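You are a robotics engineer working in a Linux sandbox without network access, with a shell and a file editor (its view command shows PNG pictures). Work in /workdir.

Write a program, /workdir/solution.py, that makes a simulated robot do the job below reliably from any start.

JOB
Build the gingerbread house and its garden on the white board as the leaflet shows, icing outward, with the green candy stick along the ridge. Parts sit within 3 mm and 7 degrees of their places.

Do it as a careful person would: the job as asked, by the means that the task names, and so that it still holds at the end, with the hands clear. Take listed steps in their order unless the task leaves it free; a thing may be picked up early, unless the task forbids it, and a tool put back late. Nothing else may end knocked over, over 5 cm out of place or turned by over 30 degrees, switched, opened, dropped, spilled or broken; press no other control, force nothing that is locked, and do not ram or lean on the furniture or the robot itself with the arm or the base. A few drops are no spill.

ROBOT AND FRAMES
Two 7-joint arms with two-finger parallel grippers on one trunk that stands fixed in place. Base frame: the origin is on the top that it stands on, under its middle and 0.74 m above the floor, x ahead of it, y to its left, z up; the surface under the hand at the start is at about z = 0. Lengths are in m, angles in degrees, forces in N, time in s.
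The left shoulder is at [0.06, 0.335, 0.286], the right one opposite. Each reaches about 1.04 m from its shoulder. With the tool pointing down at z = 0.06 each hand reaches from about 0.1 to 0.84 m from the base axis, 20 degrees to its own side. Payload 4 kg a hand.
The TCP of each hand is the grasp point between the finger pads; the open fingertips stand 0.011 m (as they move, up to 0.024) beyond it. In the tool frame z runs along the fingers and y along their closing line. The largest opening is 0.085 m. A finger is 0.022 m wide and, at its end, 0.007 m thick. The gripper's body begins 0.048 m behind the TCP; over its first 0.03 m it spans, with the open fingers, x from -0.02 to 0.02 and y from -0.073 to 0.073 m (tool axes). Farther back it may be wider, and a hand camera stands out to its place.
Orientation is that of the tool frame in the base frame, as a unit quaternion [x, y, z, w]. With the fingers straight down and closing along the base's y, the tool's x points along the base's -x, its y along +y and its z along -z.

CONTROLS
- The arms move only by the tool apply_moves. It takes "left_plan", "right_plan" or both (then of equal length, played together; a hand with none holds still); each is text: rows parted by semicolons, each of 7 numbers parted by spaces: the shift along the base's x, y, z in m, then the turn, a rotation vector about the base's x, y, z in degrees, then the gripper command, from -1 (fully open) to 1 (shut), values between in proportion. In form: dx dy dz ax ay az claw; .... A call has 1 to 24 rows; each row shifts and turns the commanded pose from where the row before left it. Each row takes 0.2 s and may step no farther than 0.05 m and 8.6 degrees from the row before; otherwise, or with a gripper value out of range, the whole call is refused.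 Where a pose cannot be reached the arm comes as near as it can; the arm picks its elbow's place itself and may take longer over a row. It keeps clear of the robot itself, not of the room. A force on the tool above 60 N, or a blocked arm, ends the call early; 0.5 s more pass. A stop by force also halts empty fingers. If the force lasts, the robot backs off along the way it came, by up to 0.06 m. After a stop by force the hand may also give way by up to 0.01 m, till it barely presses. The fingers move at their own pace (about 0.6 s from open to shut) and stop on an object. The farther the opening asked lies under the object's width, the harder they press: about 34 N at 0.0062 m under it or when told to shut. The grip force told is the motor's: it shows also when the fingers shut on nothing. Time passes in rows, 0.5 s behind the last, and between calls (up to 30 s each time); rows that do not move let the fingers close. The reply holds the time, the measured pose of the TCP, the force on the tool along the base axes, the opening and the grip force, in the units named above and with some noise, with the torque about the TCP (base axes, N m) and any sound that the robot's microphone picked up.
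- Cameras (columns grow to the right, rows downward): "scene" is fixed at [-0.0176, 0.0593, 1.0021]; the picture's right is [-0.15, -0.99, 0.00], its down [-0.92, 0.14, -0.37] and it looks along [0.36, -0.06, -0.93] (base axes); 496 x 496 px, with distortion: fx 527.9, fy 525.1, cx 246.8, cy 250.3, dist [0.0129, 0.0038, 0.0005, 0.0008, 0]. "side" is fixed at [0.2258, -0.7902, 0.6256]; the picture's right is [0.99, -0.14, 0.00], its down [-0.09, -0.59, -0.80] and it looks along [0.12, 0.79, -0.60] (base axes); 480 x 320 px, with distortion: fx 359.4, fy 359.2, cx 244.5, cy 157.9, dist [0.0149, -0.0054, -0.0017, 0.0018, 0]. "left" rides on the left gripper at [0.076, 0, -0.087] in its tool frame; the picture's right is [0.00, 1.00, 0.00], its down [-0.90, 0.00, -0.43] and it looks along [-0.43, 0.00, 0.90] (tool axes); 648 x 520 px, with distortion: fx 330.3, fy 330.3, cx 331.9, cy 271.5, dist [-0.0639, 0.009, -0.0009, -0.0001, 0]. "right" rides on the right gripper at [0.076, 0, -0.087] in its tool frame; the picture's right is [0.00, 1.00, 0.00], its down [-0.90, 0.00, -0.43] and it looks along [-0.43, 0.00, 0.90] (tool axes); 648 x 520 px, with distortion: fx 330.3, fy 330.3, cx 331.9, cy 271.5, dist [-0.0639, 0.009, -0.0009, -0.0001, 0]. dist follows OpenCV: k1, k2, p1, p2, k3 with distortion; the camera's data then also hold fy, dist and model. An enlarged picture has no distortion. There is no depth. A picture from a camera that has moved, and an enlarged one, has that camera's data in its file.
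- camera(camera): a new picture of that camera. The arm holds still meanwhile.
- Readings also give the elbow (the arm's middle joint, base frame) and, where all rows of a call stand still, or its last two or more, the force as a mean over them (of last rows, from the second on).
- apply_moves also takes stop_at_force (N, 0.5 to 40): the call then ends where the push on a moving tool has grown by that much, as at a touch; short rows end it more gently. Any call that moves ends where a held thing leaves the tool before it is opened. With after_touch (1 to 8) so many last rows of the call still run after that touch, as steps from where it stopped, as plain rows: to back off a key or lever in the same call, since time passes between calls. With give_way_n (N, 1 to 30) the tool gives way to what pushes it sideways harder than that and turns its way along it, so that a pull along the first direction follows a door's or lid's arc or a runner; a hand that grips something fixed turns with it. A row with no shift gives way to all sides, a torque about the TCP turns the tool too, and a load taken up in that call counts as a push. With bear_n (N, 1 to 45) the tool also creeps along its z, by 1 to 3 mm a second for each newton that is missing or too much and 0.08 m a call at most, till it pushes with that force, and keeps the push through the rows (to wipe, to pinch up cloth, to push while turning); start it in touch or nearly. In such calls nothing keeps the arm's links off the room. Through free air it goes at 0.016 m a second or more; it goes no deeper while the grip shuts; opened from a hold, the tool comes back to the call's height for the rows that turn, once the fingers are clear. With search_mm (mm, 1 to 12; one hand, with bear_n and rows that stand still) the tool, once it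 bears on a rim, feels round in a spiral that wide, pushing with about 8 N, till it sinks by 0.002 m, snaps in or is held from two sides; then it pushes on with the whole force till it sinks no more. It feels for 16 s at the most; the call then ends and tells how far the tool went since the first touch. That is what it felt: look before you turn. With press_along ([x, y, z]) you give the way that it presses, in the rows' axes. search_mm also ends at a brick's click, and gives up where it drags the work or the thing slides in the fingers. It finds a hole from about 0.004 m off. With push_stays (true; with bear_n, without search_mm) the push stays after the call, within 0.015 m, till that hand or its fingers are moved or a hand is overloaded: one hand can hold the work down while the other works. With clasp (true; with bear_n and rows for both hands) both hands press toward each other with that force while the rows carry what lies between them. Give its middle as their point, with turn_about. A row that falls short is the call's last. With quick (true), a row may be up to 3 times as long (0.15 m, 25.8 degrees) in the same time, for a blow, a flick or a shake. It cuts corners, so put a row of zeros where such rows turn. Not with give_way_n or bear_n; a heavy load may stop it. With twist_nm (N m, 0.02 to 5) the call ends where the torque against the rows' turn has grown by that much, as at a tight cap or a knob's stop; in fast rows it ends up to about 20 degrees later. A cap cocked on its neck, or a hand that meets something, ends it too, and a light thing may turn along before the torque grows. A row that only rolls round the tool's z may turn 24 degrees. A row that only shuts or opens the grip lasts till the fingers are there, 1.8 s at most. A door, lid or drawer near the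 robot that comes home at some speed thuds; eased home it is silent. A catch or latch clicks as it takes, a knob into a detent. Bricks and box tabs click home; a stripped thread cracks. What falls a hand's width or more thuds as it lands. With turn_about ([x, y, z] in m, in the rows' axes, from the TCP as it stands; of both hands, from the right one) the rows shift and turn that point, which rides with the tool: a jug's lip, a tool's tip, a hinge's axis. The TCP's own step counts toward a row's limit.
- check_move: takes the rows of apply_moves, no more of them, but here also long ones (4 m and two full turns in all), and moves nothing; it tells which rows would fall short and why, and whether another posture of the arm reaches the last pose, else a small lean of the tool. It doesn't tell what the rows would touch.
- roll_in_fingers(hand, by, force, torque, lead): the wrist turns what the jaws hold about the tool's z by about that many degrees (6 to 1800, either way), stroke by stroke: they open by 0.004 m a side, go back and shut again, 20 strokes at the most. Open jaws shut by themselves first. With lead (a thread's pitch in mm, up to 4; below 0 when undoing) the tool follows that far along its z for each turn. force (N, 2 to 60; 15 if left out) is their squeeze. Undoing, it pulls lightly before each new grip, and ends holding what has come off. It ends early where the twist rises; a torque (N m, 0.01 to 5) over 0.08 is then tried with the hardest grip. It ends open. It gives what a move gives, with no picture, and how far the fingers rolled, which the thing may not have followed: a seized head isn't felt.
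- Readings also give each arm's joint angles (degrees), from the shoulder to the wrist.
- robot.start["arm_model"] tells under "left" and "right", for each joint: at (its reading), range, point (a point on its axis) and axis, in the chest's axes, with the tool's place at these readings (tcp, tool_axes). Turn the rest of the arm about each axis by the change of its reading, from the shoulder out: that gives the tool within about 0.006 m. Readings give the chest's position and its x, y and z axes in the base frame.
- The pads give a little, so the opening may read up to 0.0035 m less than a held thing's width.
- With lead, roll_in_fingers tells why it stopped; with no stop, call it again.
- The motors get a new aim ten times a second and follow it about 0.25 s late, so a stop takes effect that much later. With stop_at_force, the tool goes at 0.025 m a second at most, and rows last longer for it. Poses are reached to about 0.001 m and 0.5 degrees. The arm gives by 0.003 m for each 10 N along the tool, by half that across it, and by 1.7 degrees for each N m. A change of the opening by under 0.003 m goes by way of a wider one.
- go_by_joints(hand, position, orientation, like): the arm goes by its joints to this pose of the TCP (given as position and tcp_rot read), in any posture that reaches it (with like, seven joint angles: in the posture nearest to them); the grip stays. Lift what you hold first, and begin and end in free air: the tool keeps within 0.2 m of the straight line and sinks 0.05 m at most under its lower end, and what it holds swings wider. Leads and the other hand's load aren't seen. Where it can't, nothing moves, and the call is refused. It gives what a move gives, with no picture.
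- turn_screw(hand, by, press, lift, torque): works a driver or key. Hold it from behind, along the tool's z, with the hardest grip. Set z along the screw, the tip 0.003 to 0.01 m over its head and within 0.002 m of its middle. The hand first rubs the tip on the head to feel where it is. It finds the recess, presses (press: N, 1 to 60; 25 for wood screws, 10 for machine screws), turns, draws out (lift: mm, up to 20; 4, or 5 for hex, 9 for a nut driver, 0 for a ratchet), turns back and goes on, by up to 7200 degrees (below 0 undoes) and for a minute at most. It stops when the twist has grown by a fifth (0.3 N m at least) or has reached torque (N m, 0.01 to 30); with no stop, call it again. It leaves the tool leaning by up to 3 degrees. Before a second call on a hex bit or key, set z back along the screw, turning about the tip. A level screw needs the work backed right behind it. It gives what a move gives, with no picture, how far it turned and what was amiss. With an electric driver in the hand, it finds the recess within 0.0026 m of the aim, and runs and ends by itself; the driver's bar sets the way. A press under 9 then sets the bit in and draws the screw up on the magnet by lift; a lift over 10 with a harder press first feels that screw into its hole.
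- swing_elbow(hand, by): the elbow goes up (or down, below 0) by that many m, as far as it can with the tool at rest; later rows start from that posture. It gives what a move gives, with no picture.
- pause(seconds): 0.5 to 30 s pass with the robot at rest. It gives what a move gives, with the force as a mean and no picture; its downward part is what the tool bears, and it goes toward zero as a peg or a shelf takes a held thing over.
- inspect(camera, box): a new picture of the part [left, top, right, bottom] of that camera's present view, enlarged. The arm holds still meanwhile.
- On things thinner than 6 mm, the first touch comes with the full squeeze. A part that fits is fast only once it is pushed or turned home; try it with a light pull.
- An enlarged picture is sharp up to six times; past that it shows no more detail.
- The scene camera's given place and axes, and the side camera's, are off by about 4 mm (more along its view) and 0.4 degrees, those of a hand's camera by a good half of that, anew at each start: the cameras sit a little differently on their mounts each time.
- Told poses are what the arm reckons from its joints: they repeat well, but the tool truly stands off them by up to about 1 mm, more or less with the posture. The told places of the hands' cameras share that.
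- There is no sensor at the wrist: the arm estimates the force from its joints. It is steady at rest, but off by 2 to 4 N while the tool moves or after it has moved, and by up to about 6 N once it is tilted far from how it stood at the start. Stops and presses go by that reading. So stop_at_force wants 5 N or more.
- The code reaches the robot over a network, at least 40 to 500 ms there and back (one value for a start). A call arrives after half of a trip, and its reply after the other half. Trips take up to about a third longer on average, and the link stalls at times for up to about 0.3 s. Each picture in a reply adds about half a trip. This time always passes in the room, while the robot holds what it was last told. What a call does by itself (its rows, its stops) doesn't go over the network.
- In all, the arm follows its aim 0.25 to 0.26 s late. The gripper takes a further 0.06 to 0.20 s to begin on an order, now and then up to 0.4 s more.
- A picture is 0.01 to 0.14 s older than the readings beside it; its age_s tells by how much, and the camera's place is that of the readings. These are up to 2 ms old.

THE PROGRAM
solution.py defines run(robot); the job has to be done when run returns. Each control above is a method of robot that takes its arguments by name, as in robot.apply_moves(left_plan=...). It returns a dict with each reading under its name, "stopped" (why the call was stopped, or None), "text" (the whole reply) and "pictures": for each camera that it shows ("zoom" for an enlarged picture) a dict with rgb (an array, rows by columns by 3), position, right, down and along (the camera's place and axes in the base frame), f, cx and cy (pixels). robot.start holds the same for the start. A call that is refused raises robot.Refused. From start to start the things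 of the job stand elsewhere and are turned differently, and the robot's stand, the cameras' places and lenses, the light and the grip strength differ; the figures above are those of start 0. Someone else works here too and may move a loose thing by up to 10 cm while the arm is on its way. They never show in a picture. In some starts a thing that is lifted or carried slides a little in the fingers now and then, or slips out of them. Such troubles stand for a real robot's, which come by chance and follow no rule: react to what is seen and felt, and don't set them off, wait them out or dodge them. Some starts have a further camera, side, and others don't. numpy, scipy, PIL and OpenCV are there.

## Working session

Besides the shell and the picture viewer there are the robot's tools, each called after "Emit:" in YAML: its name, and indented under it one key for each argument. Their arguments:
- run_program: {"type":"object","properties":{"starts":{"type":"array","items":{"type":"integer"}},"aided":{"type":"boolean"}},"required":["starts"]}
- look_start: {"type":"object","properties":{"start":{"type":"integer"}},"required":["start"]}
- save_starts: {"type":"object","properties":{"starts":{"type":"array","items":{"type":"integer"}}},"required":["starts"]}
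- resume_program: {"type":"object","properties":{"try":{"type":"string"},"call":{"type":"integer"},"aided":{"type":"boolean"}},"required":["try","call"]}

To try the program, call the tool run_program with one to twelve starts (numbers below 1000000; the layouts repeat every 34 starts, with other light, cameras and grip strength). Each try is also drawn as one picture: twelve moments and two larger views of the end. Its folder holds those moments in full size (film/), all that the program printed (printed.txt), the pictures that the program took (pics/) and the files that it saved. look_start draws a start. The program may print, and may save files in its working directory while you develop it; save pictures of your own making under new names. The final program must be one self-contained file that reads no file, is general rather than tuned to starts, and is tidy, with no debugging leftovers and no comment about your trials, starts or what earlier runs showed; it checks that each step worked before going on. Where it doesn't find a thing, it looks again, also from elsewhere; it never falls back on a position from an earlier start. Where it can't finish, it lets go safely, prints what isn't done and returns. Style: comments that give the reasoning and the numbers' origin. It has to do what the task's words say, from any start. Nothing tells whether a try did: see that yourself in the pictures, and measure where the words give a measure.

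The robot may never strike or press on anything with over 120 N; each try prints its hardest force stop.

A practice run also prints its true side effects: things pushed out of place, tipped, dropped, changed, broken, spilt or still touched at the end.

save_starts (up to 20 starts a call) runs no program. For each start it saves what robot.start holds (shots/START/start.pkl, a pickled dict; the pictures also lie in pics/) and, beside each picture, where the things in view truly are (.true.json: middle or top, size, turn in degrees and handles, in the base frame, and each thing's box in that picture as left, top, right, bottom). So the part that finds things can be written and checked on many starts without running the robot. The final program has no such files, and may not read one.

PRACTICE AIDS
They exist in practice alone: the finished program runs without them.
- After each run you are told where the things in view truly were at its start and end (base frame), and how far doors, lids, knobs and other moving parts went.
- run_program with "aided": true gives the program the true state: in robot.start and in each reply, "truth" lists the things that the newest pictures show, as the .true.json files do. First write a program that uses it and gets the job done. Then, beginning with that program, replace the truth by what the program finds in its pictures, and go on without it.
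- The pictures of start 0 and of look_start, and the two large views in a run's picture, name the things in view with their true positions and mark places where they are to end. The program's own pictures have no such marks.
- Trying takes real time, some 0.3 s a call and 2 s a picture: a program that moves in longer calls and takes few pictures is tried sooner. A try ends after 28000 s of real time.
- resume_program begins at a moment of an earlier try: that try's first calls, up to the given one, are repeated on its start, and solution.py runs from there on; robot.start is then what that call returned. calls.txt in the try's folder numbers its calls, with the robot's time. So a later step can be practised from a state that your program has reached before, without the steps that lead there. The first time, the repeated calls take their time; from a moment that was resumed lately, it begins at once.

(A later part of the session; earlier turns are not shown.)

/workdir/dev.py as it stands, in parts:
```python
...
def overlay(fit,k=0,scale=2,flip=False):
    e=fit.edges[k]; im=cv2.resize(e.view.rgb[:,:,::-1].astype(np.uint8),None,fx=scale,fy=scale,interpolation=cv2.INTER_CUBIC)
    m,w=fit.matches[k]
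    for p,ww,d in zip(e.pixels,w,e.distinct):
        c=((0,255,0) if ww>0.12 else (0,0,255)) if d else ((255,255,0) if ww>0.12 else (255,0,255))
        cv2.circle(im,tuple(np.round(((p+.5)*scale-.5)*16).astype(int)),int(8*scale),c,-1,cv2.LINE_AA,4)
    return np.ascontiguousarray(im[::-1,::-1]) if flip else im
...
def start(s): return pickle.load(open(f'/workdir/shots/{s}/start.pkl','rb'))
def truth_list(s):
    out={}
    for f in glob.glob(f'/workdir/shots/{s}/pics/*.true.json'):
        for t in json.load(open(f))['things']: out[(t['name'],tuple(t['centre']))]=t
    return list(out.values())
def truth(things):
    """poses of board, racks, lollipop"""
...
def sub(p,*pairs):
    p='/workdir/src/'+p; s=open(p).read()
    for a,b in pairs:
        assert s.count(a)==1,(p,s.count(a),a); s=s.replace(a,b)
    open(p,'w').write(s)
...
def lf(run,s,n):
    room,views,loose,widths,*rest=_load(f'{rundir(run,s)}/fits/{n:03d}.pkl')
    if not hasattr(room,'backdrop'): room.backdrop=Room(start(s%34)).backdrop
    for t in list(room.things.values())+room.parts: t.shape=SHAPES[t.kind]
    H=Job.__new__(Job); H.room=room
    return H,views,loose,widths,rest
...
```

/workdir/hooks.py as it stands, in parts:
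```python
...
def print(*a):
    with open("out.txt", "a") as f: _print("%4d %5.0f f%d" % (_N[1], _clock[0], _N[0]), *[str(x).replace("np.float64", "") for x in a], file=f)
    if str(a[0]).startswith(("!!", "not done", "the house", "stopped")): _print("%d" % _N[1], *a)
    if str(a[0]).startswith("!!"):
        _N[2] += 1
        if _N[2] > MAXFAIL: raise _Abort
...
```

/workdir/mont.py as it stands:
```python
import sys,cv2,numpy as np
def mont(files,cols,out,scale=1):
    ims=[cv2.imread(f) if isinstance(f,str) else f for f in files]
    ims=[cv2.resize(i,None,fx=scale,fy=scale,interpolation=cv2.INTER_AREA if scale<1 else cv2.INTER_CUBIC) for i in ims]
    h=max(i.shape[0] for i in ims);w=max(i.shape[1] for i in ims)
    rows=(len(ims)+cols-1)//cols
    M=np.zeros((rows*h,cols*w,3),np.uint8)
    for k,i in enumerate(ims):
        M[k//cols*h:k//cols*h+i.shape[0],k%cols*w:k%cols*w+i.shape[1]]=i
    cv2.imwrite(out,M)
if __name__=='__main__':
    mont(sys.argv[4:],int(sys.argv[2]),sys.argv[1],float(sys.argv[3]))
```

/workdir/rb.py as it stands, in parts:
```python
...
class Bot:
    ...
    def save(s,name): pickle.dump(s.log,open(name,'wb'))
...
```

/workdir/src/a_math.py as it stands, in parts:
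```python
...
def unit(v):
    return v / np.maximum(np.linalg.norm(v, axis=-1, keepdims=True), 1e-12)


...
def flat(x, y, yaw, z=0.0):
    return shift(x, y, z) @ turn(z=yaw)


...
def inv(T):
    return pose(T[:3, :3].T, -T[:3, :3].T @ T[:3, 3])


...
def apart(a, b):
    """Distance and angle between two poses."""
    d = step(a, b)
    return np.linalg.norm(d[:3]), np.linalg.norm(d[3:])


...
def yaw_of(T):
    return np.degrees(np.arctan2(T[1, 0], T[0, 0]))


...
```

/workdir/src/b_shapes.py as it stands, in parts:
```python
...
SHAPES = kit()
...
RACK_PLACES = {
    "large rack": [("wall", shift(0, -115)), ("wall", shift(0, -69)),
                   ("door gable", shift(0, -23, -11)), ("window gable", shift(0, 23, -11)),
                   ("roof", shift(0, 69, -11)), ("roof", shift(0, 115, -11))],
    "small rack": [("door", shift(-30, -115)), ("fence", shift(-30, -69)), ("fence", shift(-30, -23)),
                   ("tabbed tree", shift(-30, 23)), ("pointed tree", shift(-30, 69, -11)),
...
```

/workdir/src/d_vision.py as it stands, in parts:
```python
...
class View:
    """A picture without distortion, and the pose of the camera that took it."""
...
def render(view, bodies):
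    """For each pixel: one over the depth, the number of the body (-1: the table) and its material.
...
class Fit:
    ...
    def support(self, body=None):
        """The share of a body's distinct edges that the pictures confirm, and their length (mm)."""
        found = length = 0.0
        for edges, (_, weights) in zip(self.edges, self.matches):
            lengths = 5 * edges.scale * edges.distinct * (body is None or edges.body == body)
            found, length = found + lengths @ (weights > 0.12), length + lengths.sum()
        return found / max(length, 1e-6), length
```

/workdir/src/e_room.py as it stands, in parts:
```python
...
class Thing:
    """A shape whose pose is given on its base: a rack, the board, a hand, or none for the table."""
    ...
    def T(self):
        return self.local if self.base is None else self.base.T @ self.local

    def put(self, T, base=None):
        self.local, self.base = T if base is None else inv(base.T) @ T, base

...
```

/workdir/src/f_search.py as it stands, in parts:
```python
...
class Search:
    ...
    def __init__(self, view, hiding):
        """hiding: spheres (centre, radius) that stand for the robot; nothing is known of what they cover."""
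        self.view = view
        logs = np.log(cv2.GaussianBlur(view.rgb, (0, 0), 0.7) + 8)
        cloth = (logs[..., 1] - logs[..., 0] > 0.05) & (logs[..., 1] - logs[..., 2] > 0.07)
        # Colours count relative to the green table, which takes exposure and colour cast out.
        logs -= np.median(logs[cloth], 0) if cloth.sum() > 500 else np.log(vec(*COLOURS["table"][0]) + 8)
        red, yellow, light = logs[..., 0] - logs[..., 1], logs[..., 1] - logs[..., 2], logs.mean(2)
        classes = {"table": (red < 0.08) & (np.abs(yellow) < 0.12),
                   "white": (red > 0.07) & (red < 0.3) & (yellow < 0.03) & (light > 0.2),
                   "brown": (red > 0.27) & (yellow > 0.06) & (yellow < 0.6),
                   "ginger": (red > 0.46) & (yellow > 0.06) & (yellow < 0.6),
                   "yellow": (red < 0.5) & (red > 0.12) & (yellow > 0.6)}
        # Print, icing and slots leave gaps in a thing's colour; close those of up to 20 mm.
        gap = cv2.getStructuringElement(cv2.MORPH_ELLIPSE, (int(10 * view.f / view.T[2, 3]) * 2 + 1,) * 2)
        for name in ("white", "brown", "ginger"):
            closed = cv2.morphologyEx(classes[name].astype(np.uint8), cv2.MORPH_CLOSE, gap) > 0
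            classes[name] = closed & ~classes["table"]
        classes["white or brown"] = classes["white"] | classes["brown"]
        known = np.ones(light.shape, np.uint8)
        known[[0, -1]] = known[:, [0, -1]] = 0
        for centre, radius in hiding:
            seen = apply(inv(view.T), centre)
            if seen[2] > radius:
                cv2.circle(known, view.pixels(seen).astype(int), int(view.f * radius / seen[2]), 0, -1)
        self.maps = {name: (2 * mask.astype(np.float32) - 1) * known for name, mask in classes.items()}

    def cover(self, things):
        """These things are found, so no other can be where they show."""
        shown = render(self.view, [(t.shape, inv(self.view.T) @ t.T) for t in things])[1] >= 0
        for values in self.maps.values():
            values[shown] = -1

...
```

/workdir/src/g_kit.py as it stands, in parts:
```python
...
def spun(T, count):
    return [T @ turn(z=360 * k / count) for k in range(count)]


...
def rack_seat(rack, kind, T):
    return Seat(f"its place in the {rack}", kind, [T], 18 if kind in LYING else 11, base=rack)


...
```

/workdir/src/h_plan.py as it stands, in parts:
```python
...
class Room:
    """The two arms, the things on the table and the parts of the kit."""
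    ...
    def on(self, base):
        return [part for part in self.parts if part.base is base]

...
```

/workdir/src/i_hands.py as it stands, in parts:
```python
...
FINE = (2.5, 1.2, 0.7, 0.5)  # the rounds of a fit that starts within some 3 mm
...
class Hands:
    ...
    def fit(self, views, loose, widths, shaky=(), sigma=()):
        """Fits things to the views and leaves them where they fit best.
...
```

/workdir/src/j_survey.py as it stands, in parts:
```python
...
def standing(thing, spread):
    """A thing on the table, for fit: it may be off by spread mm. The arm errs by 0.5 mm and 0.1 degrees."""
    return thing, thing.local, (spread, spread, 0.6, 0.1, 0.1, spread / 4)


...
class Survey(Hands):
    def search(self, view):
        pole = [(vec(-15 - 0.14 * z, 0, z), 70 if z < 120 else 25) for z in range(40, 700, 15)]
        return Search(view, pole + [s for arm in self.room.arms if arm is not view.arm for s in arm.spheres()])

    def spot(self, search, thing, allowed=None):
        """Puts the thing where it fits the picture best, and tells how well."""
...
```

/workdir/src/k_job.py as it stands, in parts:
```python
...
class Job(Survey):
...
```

View /tmp/m.png

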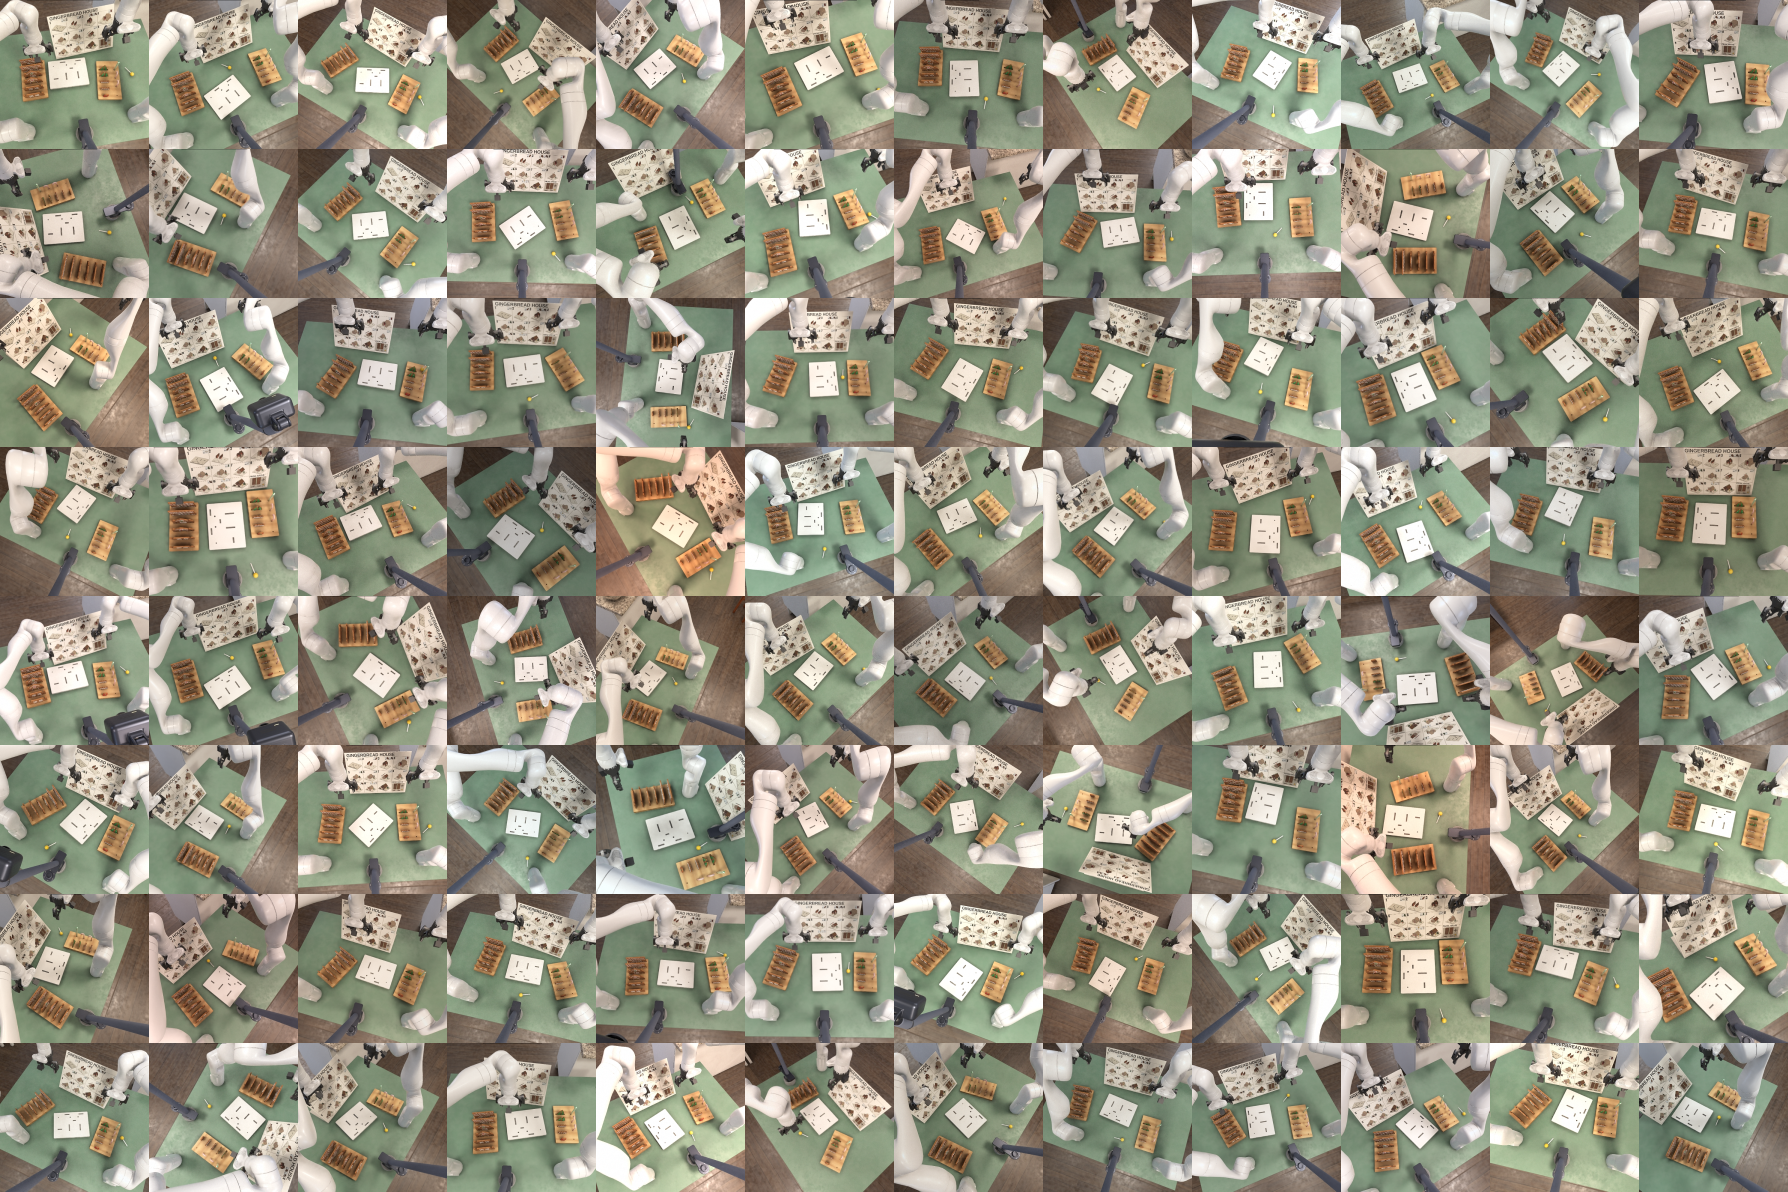

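```bash
cd /workdir; export OMP_NUM_THREADS=1 OPENBLAS_NUM_THREADS=1; cat > t20.py <<'E'
from dev import *
import os
S=[s for s in sorted(int(d) for d in os.listdir('shots') if d.isdigit())]
rows=[]
for s in S:
    st=start(s); v=View(st['pictures']['scene'],'scene'); R=truth(truth_list(s)); room=Room(st)
    H=Job.__new__(Job); H.room=room; se=H.search(v)
    logs=np.log(cv2.GaussianBlur(v.rgb,(0,0),0.7)+8)
    cloth=(logs[...,1]-logs[...,0]>0.05)&(logs[...,1]-logs[...,2]>0.07)
    out=[s,cloth.mean()*100,*np.median(v.rgb[cloth],0)]
    known=se.maps['table']!=0
    tab=np.median(logs[cloth],0)
    for k in ('board','small rack'):
        if k not in R: out+=[np.nan]*6; continue
        m=(render(v,[(SHAPES[k],inv(v.T)@R[k])])[1]>=0); m=(cv2.erode(m.astype(np.uint8),np.ones((9,9)))>0)&known
        if m.sum()<100: out+=[np.nan]*6; continue
        l=np.median(logs[m],0)-tab
        out+=[*np.median(v.rgb[m],0),l[0]-l[1],l[1]-l[2],l.mean()]
    rows.append(out+list(v.T[:3,3]))
A=np.array(rows,float); np.save('/tmp/A.npy',A)
print('min',np.nanmin(A,0)); print('max',np.nanmax(A,0)); print('med',np.nanmedian(A,0))
for r in A[np.argsort(A[:,8])[:6]]: print(r)
for r in A[np.argsort(-A[:,9])[:4]]: print(r)
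for r in A[np.argsort(A[:,1])[:6]]: print(r)
print(sorted([(int(r[0]),*r[-3:].round()) for r in A],key=lambda r:-r[1])[:14])
E
python t20.py
```

```text
min [   0.      0.01   82.5    97.5    48.    185.    182.    179.      0.09   -0.51    0.4   133.    103.     71.      0.35   -0.19   -0.09 -158.8  -255.9   956.8 ]
max [ 251.     53.2   168.    185.    152.    255.    255.    255.      0.19   -0.12    1.08  233.    178.    120.      0.48    0.2     0.56  733.9   216.6  1398.6 ]
med [ 203.5    40.08  124.    142.    118.    243.5   233.5   218.      0.17   -0.14    0.57  191.    144.25   97.5     0.39    0.18    0.06   69.4     3.05 1013.1 ]
[244.    32.97 168.   185.   151.   255.   255.   255.     0.09  -0.2    0.4  216.   158.   106.     0.39   0.18  -0.09   4.2  190.4  975.9 ]
[   2.     36.44  145.    162.    132.    255.    255.    253.      0.11   -0.19    0.53  208.    156.    105.      0.38    0.17    0.03   25.9   -84.9  1045.4 ]
[ 225.      0.07  124.    132.     99.    255.    240.    217.      0.11   -0.16    0.66  199.    133.     84.      0.43    0.17    0.09  256.     74.1  1003.7 ]
[  20.     44.44  147.    165.    140.    255.    254.    251.      0.11   -0.14    0.5   202.    152.    106.      0.38    0.18   -0.01  193.3   -16.2  1006.1 ]
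[227.    42.65 147.   166.   132.   255.   255.   251.     0.11  -0.2    0.52 202.   153.    99.     0.38   0.19  -0.02  83.3   10.9  993.5 ]
[ 218.     45.44  135.    153.    125.    255.    253.    242.      0.12   -0.14    0.57  190.    141.     95.      0.4     0.18   -0.01   60.3    -1.7  1019.9 ]
[220.    43.35 115.   142.   121.   211.   212.   204.     0.19  -0.12   0.48 190.   155.   107.     0.4    0.19   0.14 348.1  151.8  975.4 ]
[ 215.     43.97  121.    141.    120.    227.    220.    213.      0.17   -0.12    0.52  194.    152.    106.      0.38    0.18    0.13   25.5   -19.7  1005.9 ]
[  13.     40.41  124.    142.    118.    213.    202.    192.      0.18   -0.12    0.44  179.    137.     93.      0.39    0.18    0.03   90.    -64.7  1031.5 ]
[ 223.     43.48  135.    152.    124.    238.    225.    210.      0.16   -0.13    0.47  217.    168.    116.      0.36    0.16    0.16  537.3   -33.4  1398.6 ]
[ 104.      0.01   82.5    97.5    48.    255.    241.    211.      0.14   -0.51    1.08  211.    139.     86.      0.48   -0.19    0.56  191.5   -45.1  1085.  ]
[ 225.      0.07  124.    132.     99.    255.    240.    217.      0.11   -0.16    0.66  199.    133.     84.      0.43    0.17    0.09  256.     74.1  1003.7 ]
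[ 214.     17.54  119.    128.    100.    238.    217.    198.      0.16   -0.14    0.6   218.    162.    109.      0.35    0.14    0.29  414.6    52.5  1034.8 ]
[ 229.     24.05  116.    125.    102.    235.    210.    198.      0.18   -0.13    0.6   171.    121.     81.      0.4     0.19    0.03   76.3   129.8  1005.2 ]
[ 208.     24.13  127.    141.    111.    226.    208.    190.      0.17   -0.13    0.48  203.    152.     99.      0.38    0.17    0.13   82.9    46.2  1045.6 ]
[ 221.     26.45  128.    141.    116.    240.    220.    206.      0.18   -0.13    0.52  203.    149.    100.      0.39    0.18    0.11   79.5    47.8  1039.  ]
[(245, np.float64(734.0), np.float64(-246.0), np.float64(965.0)), (7, np.float64(718.0), np.float64(-232.0), np.float64(973.0)), (211, np.float64(559.0), np.float64(-97.0), np.float64(1014.0)), (223, np.float64(537.0), np.float64(-33.0), np.float64(1399.0)), (213, np.float64(423.0), np.float64(78.0), np.float64(1048.0)), (214, np.float64(415.0), np.float64(52.0), np.float64(1035.0)), (16, np.float64(366.0), np.float64(-246.0), np.float64(1006.0)), (220, np.float64(348.0), np.float64(152.0), np.float64(975.0)), (12, np.float64(314.0), np.float64(158.0), np.float64(1004.0)), (28, np.float64(311.0), np.float64(-204.0), np.float64(1101.0)), (241, np.float64(304.0), np.float64(-72.0), np.float64(1021.0)), (21, np.float64(292.0), np.float64(34.0), np.float64(1039.0)), (225, np.float64(256.0), np.float64(74.0), np.float64(1004.0)), (207, np.float64(239.0), np.float64(59.0), np.float64(1041.0))]
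```

```bash
cd /workdir; export OMP_NUM_THREADS=1 OPENBLAS_NUM_THREADS=1; cat > t21.py <<'E'
from dev import *
ims=[]
for s in range(100,108):
    R=truth(truth_list(s))
    H,views,loose,widths,rest=lf(23,s,6)
    rack=loose[1][0]; T0=rack.T; line=[]
    for T in spun(T0,2):
        rack.put(T)
        f=H.fit([views[1]],[standing(rack,10)],(5,5,3)+FINE)
        ps=H.room.on(rack); sh=np.array([f.of[p] for p in ps])
        line.append((apart(rack.T,R[rack.kind])[1]<90,round(f.support()[0],2),round(sh[:,0]@sh[:,1]/sh[:,1].sum(),2),sh[:,0].round(2)))
        if s in(100,103): ims.append(overlay(f,0,1.3))
    print(s,rack.kind,line)
    H,views,loose,widths,rest=lf(23,s,1)
    rack=loose[0][0]; T0=rack.T; line=[]
    for T in spun(T0,2):
        rack.put(T)
        f=H.fit(views,[standing(rack,10)],(5,2.5,1.2,0.7))
        ps=H.room.on(rack); sh=np.array([f.of[p] for p in ps])
        line.append((apart(rack.T,R[rack.kind])[1]<90,round(f.support()[0],2),round(sh[:,0]@sh[:,1]/sh[:,1].sum(),2),sh[:,0].round(2)))
        if s in(100,): ims.append(overlay(f,0,1.3))
    print('   zoom',line)
mont(ims,2,'/tmp/m.png',0.9)
E
python t21.py
```

```text
100 large rack [(np.False_, np.float64(0.54), np.float64(0.41), array([0.62, 0.42, 0.49, 0.85, 0.03, 0.03])), (np.True_, np.float64(0.83), np.float64(0.79), array([1.  , 0.72, 0.79, 0.44, 0.6 , 1.  ]))]
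   zoom [(np.True_, np.float64(0.73), np.float64(0.6), array([0.59, 0.6 , 0.44, 0.47, 0.52, 0.98])), (np.False_, np.float64(0.74), np.float64(0.62), array([0.63, 0.73, 0.66, 0.71, 0.44, 0.51]))]
101 large rack [(np.True_, np.float64(0.81), np.float64(0.74), array([0.99, 0.63, 0.55, 0.7 , 0.45, 0.96])), (np.False_, np.float64(0.53), np.float64(0.38), array([0.41, 0.26, 0.67, 0.59, 0.05, 0.16]))]
   zoom [(np.True_, np.float64(0.7), np.float64(0.49), array([0.49, 0.54, 0.29, 0.3 , 0.4 , 0.98])), (np.False_, np.float64(0.66), np.float64(0.48), array([0.58, 0.64, 0.4 , 0.4 , 0.55, 0.18]))]
102 large rack [(np.True_, np.float64(0.8), np.float64(0.75), array([0.98, 0.68, 0.67, 0.42, 0.54, 1.  ])), (np.False_, np.float64(0.52), np.float64(0.4), array([0.62, 0.42, 0.37, 0.73, 0.07, 0.05]))]
   zoom [(np.True_, np.float64(0.83), np.float64(0.72), array([0.58, 0.71, 0.63, 0.62, 0.91, 0.97])), (np.False_, np.float64(0.6), np.float64(0.38), array([0.3 , 0.35, 0.59, 0.71, 0.15, 0.15]))]
103 large rack [(np.True_, np.float64(0.83), np.float64(0.78), array([1.  , 0.74, 0.73, 0.43, 0.59, 0.97])), (np.False_, np.float64(0.35), np.float64(0.3), array([0.44, 0.1 , 0.29, 0.21, 0.26, 0.5 ]))]
   zoom [(np.True_, np.float64(0.72), np.float64(0.59), array([0.59, 0.6 , 0.41, 0.41, 0.53, 0.98])), (np.False_, np.float64(0.7), np.float64(0.58), array([0.73, 0.7 , 0.5 , 0.63, 0.45, 0.4 ]))]
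104 large rack [(np.True_, np.float64(0.88), np.float64(0.84), array([1.  , 0.8 , 0.74, 0.65, 0.76, 1.  ])), (np.False_, np.float64(0.42), np.float64(0.4), array([0.24, 0.52, 0.62, 0.26, 0.27, 0.5 ]))]
   zoom [(np.False_, np.float64(0.67), np.float64(0.51), array([0.51, 0.53, 0.8 , 0.64, 0.17, 0.37])), (np.True_, np.float64(0.82), np.float64(0.72), array([0.92, 0.58, 0.58, 0.76, 0.63, 0.97]))]
105 large rack [(np.True_, np.float64(0.83), np.float64(0.78), array([1.  , 0.7 , 0.78, 0.48, 0.59, 1.  ])), (np.False_, np.float64(0.36), np.float64(0.33), array([0.22, 0.59, 0.29, 0.11, 0.25, 0.33]))]
   zoom [(np.True_, np.float64(0.59), np.float64(0.55), array([0.26, 0.35, 0.46, 0.64, 0.97, 0.98])), (np.False_, np.float64(0.43), np.float64(0.32), array([0.29, 0.28, 0.61, 0.55, 0.08, 0.03]))]
106 large rack [(np.True_, np.float64(0.79), np.float64(0.73), array([0.94, 0.61, 0.72, 0.37, 0.57, 1.  ])), (np.False_, np.float64(0.55), np.float64(0.44), array([0.65, 0.37, 0.53, 0.68, 0.26, 0.07]))]
   zoom [(np.True_, np.float64(0.91), np.float64(0.85), array([0.86, 0.86, 0.69, 0.82, 0.93, 0.97])), (np.False_, np.float64(0.73), np.float64(0.59), array([0.6 , 0.69, 0.71, 0.58, 0.65, 0.19]))]
107 large rack [(np.True_, np.float64(0.79), np.float64(0.73), array([0.97, 0.59, 0.74, 0.42, 0.52, 1.  ])), (np.False_, np.float64(0.54), np.float64(0.41), array([0.58, 0.35, 0.42, 0.73, 0.06, 0.04]))]
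   zoom [(np.True_, np.float64(0.7), np.float64(0.53), array([0.48, 0.51, 0.35, 0.4 , 0.5 , 1.  ])), (np.False_, np.float64(0.69), np.float64(0.52), array([0.58, 0.62, 0.46, 0.35, 0.5 , 0.52]))]
```

View /tmp/m.png

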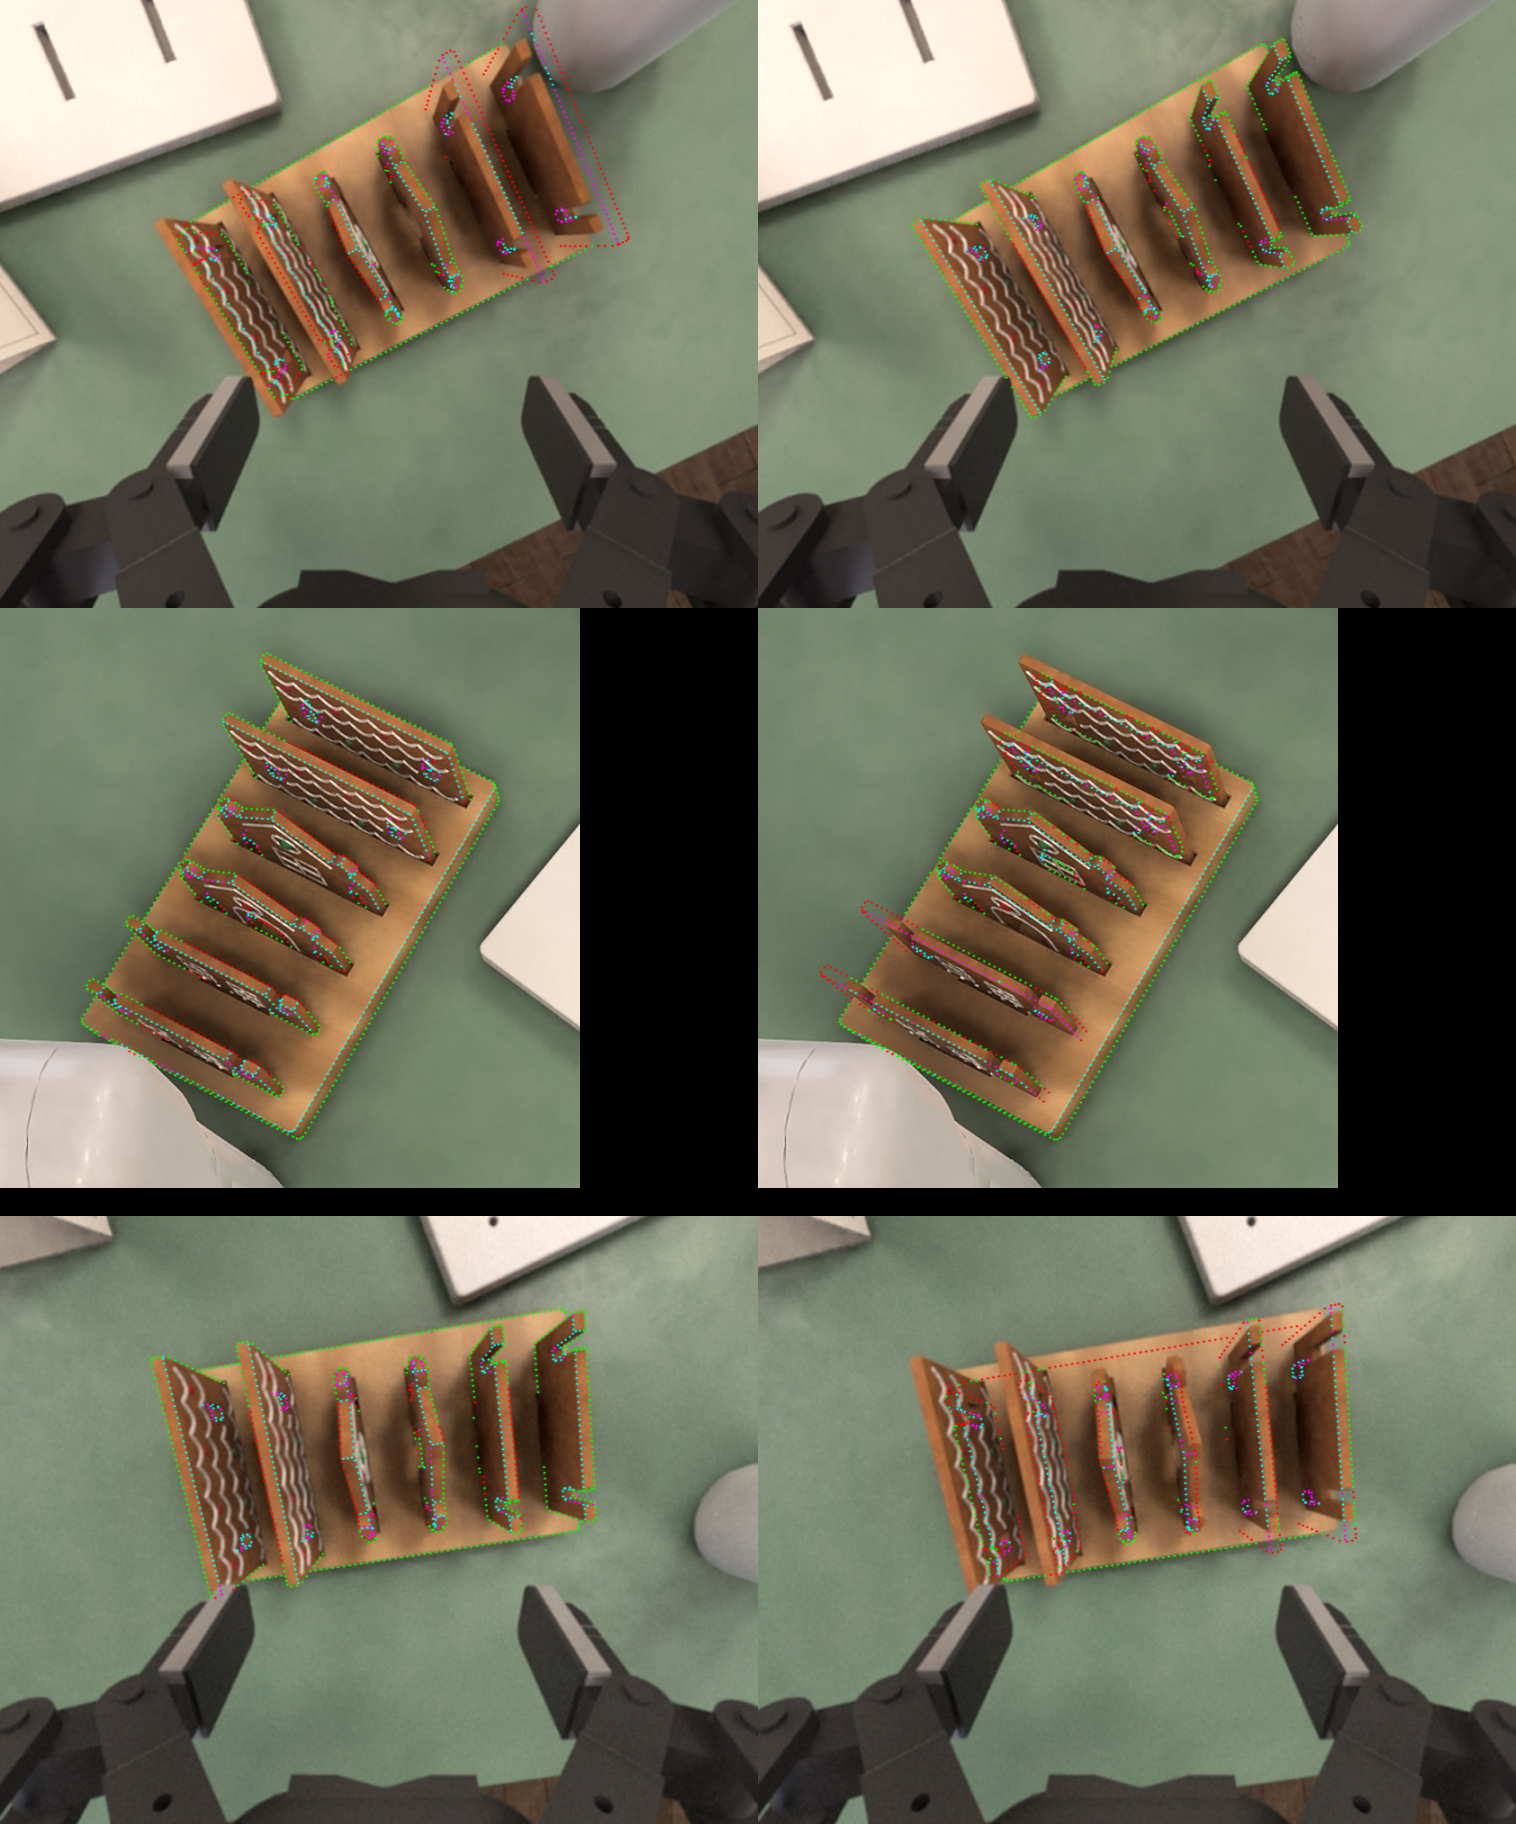

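```bash
cd /workdir; export OMP_NUM_THREADS=1 OPENBLAS_NUM_THREADS=1; cp -r src bak/src_3; python - <<'E'
from dev import *
sub('f_search.py',('''        cloth = (logs[..., 1] - logs[..., 0] > 0.05) & (logs[..., 1] - logs[..., 2] > 0.07)
        # Colours count relative to the green table, which takes exposure and colour cast out.
''','''        # Warm or cool light shifts red against blue, but leaves the table greener than their mean.
        cloth = (logs @ (-0.5, 1, -0.5) > 0.08) & (logs[..., 0] - logs[..., 1] < 0.1)
        # Colours count relative to the table, which takes exposure and colour cast out.
'''),('''"white": (red > 0.07) & (red < 0.3)''','''"white": ((red > 0.07) | (view.rgb.max(2) > 250)) & (red < 0.3)'''),
('''(red < 0.08) & (np.abs(yellow) < 0.12),''','''(red < 0.08) & (np.abs(yellow) < 0.12) & (view.rgb.max(2) <= 250),'''))
E
cat > t22.py <<'E'
from dev import *
import os
S=[s for s in sorted(int(d) for d in os.listdir('shots') if d.isdigit())]
S=S[int(sys.argv[1])::2]
for s in S:
    st=start(s); v=View(st['pictures']['scene'],'scene'); R=truth(truth_list(s)); room=Room(st)
    H=Job.__new__(Job); H.room=room; search=H.search(v); away=flat(5000,0,0)
    def faces_camera(places):
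        yaw = np.radians(places[:, 2])
        normals = np.c_[0.866 * np.sin(yaw), -0.866 * np.cos(yaw), np.full(len(yaw), 0.5)]
        return (unit(v.T[:3, 3] - places * (1, 1, 0)) * normals).sum(1) > 0.45
    for kind in ("board", "large rack", "small rack", "leaflet"):
        room.things[kind] = thing = Thing(kind, away)
        room.parts += [Thing(part, T, thing, rack_seat(kind, part, T)) for part, T in RACK_PLACES.get(kind, [])]
    line=f'{s:4d}'; bad=False
    for thing in room.things.values():
        merit = H.spot(search, thing, faces_camera if thing.kind == "leaflet" else None)
        search.cover([thing] + room.on(thing))
        line+=f' | {merit:.2f}'
        if thing.kind in R:
            d,a=apart(thing.T,R[thing.kind]); line+=' %3.0f/%3.0f'%(d,a); bad|=d>20 or 5<a<175 or (a>5 and thing.kind!='large rack')
        else: line+=' %4.0f %4.0f %4.0f'%(*thing.T[:2,3],yaw_of(thing.T))
    print(line,'BAD' if bad else '',flush=True)
E
python t22.py 0 > /tmp/a0 & python t22.py 1 > /tmp/a1; wait; sort -n /tmp/a0 /tmp/a1
```

```text
   0 | 2.99   5/  0 | 2.89   6/  0 | 2.86   4/  0 | 1.17  531 -105  -85 
   1 | 3.00   7/  0 | 2.82   8/  0 | 2.85   7/  0 | 0.84  534 -214  -87 
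   2 | 3.00  12/  0 | 2.58  11/  1 | 2.74  12/  0 | 0.98  524   81  -96 
   3 | 2.97   8/  0 | 2.65   9/  0 | 2.56   9/  0 | 1.04  535   12  -87 
   4 | 3.00   3/  0 | 2.82   3/  0 | 2.64   1/  0 | 0.65  542 -148  -86 
   5 | 3.00   6/  0 | 2.80   8/180 | 2.76   6/  0 | 0.99  526  -19  -96 
   6 | 3.00   6/  0 | 2.92   7/  0 | 3.00   6/  0 | 0.48  666  202 -152 
   7 | 3.00   5/  0 | 2.76   4/  0 | 2.85   7/  1 | 1.23  528  172   -3 
   8 | 3.00   8/  1 | 2.80   9/  1 | 2.55   8/  0 | 0.87  562  -28  -89 
   9 | 3.00   5/  0 | 2.45   6/  1 | 2.70   6/  0 | 1.24  549   91  -85 
  10 | 3.00   8/  0 | 2.57   9/  0 | 2.66   9/  0 | 0.76  561   96  -93 
  11 | 2.92   6/  0 | 2.86  10/  0 | 2.47   6/  0 | 0.75  484  -20  -86 
  12 | 3.00   5/  0 | 3.04   7/  0 | 2.88   6/  0 | 0.77  509   35  -89 
  13 | 2.85  14/  0 | 2.71  11/  0 | 1.90  16/  1 | 0.45  617 -255  -89 
  14 | 3.00  12/  0 | 2.82  13/  1 | 2.70  11/  0 | 1.22  549  -49  -91 
  15 | 3.00  11/  0 | 2.81  11/  0 | 2.90  10/  0 | 0.86  568  -97  -91 
  16 | 3.00  14/  0 | 1.28 550/  6 | 1.73 534/174 | 1.02  -90 -151   89 BAD
  17 | 2.98   9/  0 | 2.82   9/  0 | 2.78   8/  0 | 0.51  764 -117  170 
  18 | 3.00   6/  0 | 2.82   7/  0 | 2.61   6/  0 | 0.88  514  -70  -89 
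  19 | 2.94  11/  0 | 2.84  10/  0 | 2.95  11/  0 | 1.23  538   -7  -87 
  20 | 2.71   5/  1 | 2.43   6/  0 | 3.10   6/  0 | 0.68  576   45  -89 
  21 | 2.94   5/  0 | 2.76   6/  1 | 3.15   5/  0 | 0.64  583 -148  -83 
  22 | 3.00   9/  0 | 2.80   9/  0 | 2.75  10/  0 | 0.64  471  -99  -91 
  23 | 3.00   8/  0 | 2.85   6/  0 | 2.88   7/  0 | 0.64  571  122  -98 
  24 | 2.98   1/  1 | 2.85   5/  0 | 2.28   1/  0 | 1.28  521 -297  -90 
  25 | 2.87  12/  0 | 2.85  13/  0 | 2.78  13/  0 | 0.80  499   55  -94 
  26 | 3.00  11/  0 | 2.87  10/  0 | 2.91  11/  0 | 1.11  541  103  -94 
  27 | 3.00   7/  0 | 2.54   7/  0 | 3.22   9/  0 | 0.86  542   42 -101 
  28 | 2.68  10/  0 | 1.60  33/  1 | 3.33  11/  0 | 1.42  509 -121  -98 BAD
  29 | 3.00   3/  0 | 2.62   5/  0 | 2.75   2/  0 | 0.93  554  -10  -90 
  30 | 2.39  11/179 | 2.86  13/  1 | 2.97  12/  0 | 1.10  538  -67  -83 BAD
  31 | 2.92   9/  0 | 2.83   9/  0 | 2.88   9/  0 | 0.80  565   68  -95 
  32 | 3.00   9/  1 | 1.93   8/  1 | 2.87  10/  0 | 0.84  568  121  -89 
  33 | 3.00  11/  0 | 2.74  12/  0 | 2.75  12/  0 | 0.75  485 -104  -90 
  34 | 3.00   5/  0 | 2.52   5/  0 | 2.87   7/  0 | 0.91  541  -96  -85 
  35 | 3.00  10/  0 | 2.80  11/  0 | 2.87  10/  0 | 1.25  530 -157  -88 
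 100 | 3.00   7/  0 | 1.91   6/  0 | 2.88  10/  1 | 0.55  578  225 -134 
 101 | 3.00   4/  0 | 2.71   4/  0 | 2.97   5/  0 | 1.16  485  -62  -90 
 102 | 3.00  12/  0 | 3.00  13/  0 | 2.75  11/  0 | 0.63  545 -117  -85 
 103 | 3.00   6/  1 | 2.75   2/  0 | 2.84   7/  1 | 1.06  519 -164  -88 
 104 | 3.00   2/  0 | 2.95   5/179 | 1.51  46/  0 | 0.75  539   79  -97 BAD
 105 | 3.00   8/  0 | 2.74   9/  0 | 2.60   9/  0 | 0.99  538   53  -87 
 106 | 3.00   8/  0 | 2.97   9/  1 | 2.82   8/  0 | 0.53  568 -211  -84 
 107 | 3.00   5/  1 | 2.49   6/179 | 2.66   8/  1 | 0.98  527  -27  -97 
 200 | 3.00  11/  1 | 2.90  11/  1 | 3.04   9/  0 | 1.14  545  -77  -82 
 201 | 2.12   7/180 | 2.74   7/  0 | 2.57   8/  0 | 0.52  554 -757  -90 BAD
 202 | 3.00   4/  1 | 2.47   6/  0 | 2.63   8/  0 | 0.83  565  117  -89 
 203 | 3.00   5/  1 | 2.81   6/  1 | 3.17   5/  1 | 1.02  481  -58  -90 
 204 | 3.00  11/  0 | 2.98  10/  0 | 2.82   9/  0 | 0.95  542  -40  -85 
 205 | 3.00  14/  0 | 2.93  16/  0 | 2.83  17/  1 | 1.20  534 -180  -87 
 206 | 3.00   6/  0 | 2.65   7/  1 | 2.93   8/  0 | 1.12  539   74  -97 
 207 | 2.90   4/  0 | 2.48   3/  0 | 2.52   4/  0 | 1.02  534    2  -87 
 208 | 2.55  10/  0 | 2.72   9/180 | 2.08  36/  0 | 0.70  555 -193  -86 BAD
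 209 | 3.00  15/  0 | 2.77  13/  0 | 2.59  16/  0 | 0.82  544  -20  -96 
 210 | 3.00   6/  0 | 2.65   6/  0 | 2.62   6/  0 | 1.03  523   46  -90 
 211 | 3.00   4/  0 | 2.65   3/  1 | 3.21   5/  0 | 1.11  532  169   -3 
 212 | 3.00   7/  0 | 2.86   9/  0 | 3.04   8/  1 | 0.74  571   31  -90 
 213 | 2.98   7/  0 | 2.35   6/  1 | 2.53   5/  0 | 0.74  757  174   19 
 214 | 3.00   3/  0 | 2.57   5/  0 | 2.68   5/  1 | 1.17  545   86  -91 
 215 | 3.00   4/  0 | 2.87   6/  0 | 2.76   5/  0 | 0.44  784 -655  -90 
 216 | 3.00  11/  0 | 2.84  10/  0 | 3.32  12/  0 | 0.87  500   51  -89 
 217 | 3.00   2/  0 | 2.65   5/  0 | 2.12   2/  0 | 1.21  538 -233  -90 
 218 | 3.00  15/  1 | 2.75  17/  0 | 2.88  15/  1 | 1.22  563  -75  -92 
 219 | 3.00   3/  0 | 2.71   3/  0 | 3.24   4/  0 | 0.64  568  103  -92 
 220 | 1.22 470/179 | 2.65  10/  0 | 2.89  12/  0 | 0.39  290 -878 -159 BAD
 221 | 2.89   5/  1 | 2.72  11/  0 | 2.73   6/  0 | 0.46  534  -61  -87 
 222 | 3.00   5/  0 | 2.62  12/180 | 2.84   5/  0 | 0.63  524   -2  -90 
 223 | 2.63   8/  0 | 2.59  10/  1 | 2.97   9/  0 | 1.11  536   -7  -88 
 224 | 2.93   6/  0 | 2.88   5/  1 | 3.10   6/  0 | 0.66  577   55  -90 
 225 | 2.92  13/  1 | 2.96  10/  0 | 3.08  13/  0 | 0.84  542 -140  -85 
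 226 | 3.00   6/  0 | 2.46  11/179 | 2.79   8/  0 | 0.45  534 -127  -90 
 227 | 3.00   9/  1 | 2.61   9/  0 | 2.80   8/  1 | 0.66  574  122 -100 
 228 | 2.87   4/  0 | 2.79   4/179 | 1.84  44/  0 | 0.78  525 -303  -90 BAD
 229 | 3.00   9/  0 | 2.88  10/  0 | 3.25   8/  0 | 0.54  504   35  -94 
 230 | 2.98   8/  1 | 2.89  10/  0 | 2.94   8/  0 | 1.05  523   95  -94 
 231 | 3.00   2/  0 | 2.85   3/  0 | 2.96   4/  0 | 1.25  513  -50 -100 
 232 | 2.91   9/  0 | 2.91   8/  0 | 2.19  11/  0 | 0.49  551 -150  -97 
 233 | 2.88  12/  0 | 2.68  12/  0 | 2.47  12/  0 | 1.00  573  -80  -90 
 234 | 3.00   6/  0 | 2.82   6/  0 | 2.99   6/  0 | 0.92  543 -111  -82 
 235 | 3.00   6/  1 | 2.70   7/  1 | 2.89   9/  0 | 1.21  536   83  -94 
 236 | 2.68   9/  0 | 2.57   7/  0 | 2.80   9/  0 | 0.94  558  118  -90 
 237 | 3.00  11/  1 | 2.77  10/180 | 3.00  12/  0 | 1.09  497  -56  -90 
 238 | 3.00   8/  0 | 2.82  10/  0 | 2.88  10/  0 | 1.04  527 -100  -85 
 239 | 3.00   7/  1 | 2.15   9/  0 | 2.87   8/  1 | 0.72  535 -116  -87 
 240 | 3.00   7/  0 | 2.83   7/  0 | 2.86   5/  0 | 1.16  540   76  -96 
 241 | 3.00   7/  0 | 2.49   6/  0 | 3.12   8/  0 | 0.79  539   -1  -86 
 242 | 1.32  26/  0 | 2.47   6/  0 | 2.74   7/  0 | 0.97  547 -196  -87 BAD
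 243 | 2.86  13/  0 | 2.90  11/  1 | 3.03  14/  0 | 0.57  527  -11  -96 
 244 | 3.00   2/  0 | 2.81   2/  0 | 2.59   2/  0 | 0.50  522 -712  -90 
 245 | 3.00   5/  0 | 1.99   5/  0 | 2.74   6/  0 | 1.16  528  170   -2 
 246 | 3.00   5/  0 | 2.68   6/  1 | 2.69   4/  0 | 0.50  560   68  -89 
 247 | 3.00   5/  0 | 2.43   3/  1 | 2.88   7/  1 | 1.20  552   91  -86 
 248 | 3.00   4/  0 | 2.85   4/  0 | 2.79   5/  0 | 1.17  547   88  -91 
 249 | 3.00   5/  0 | 2.95   8/  0 | 2.79   6/  0 | 0.61  531  -32  -88 
 250 | 3.00   3/  0 | 2.71   3/  0 | 2.91   2/  1 | 0.57  662   -9   -0 
 251 | 3.00   4/  1 | 2.80   5/  0 | 2.44   7/  1 | 1.25  541 -235  -89 
```

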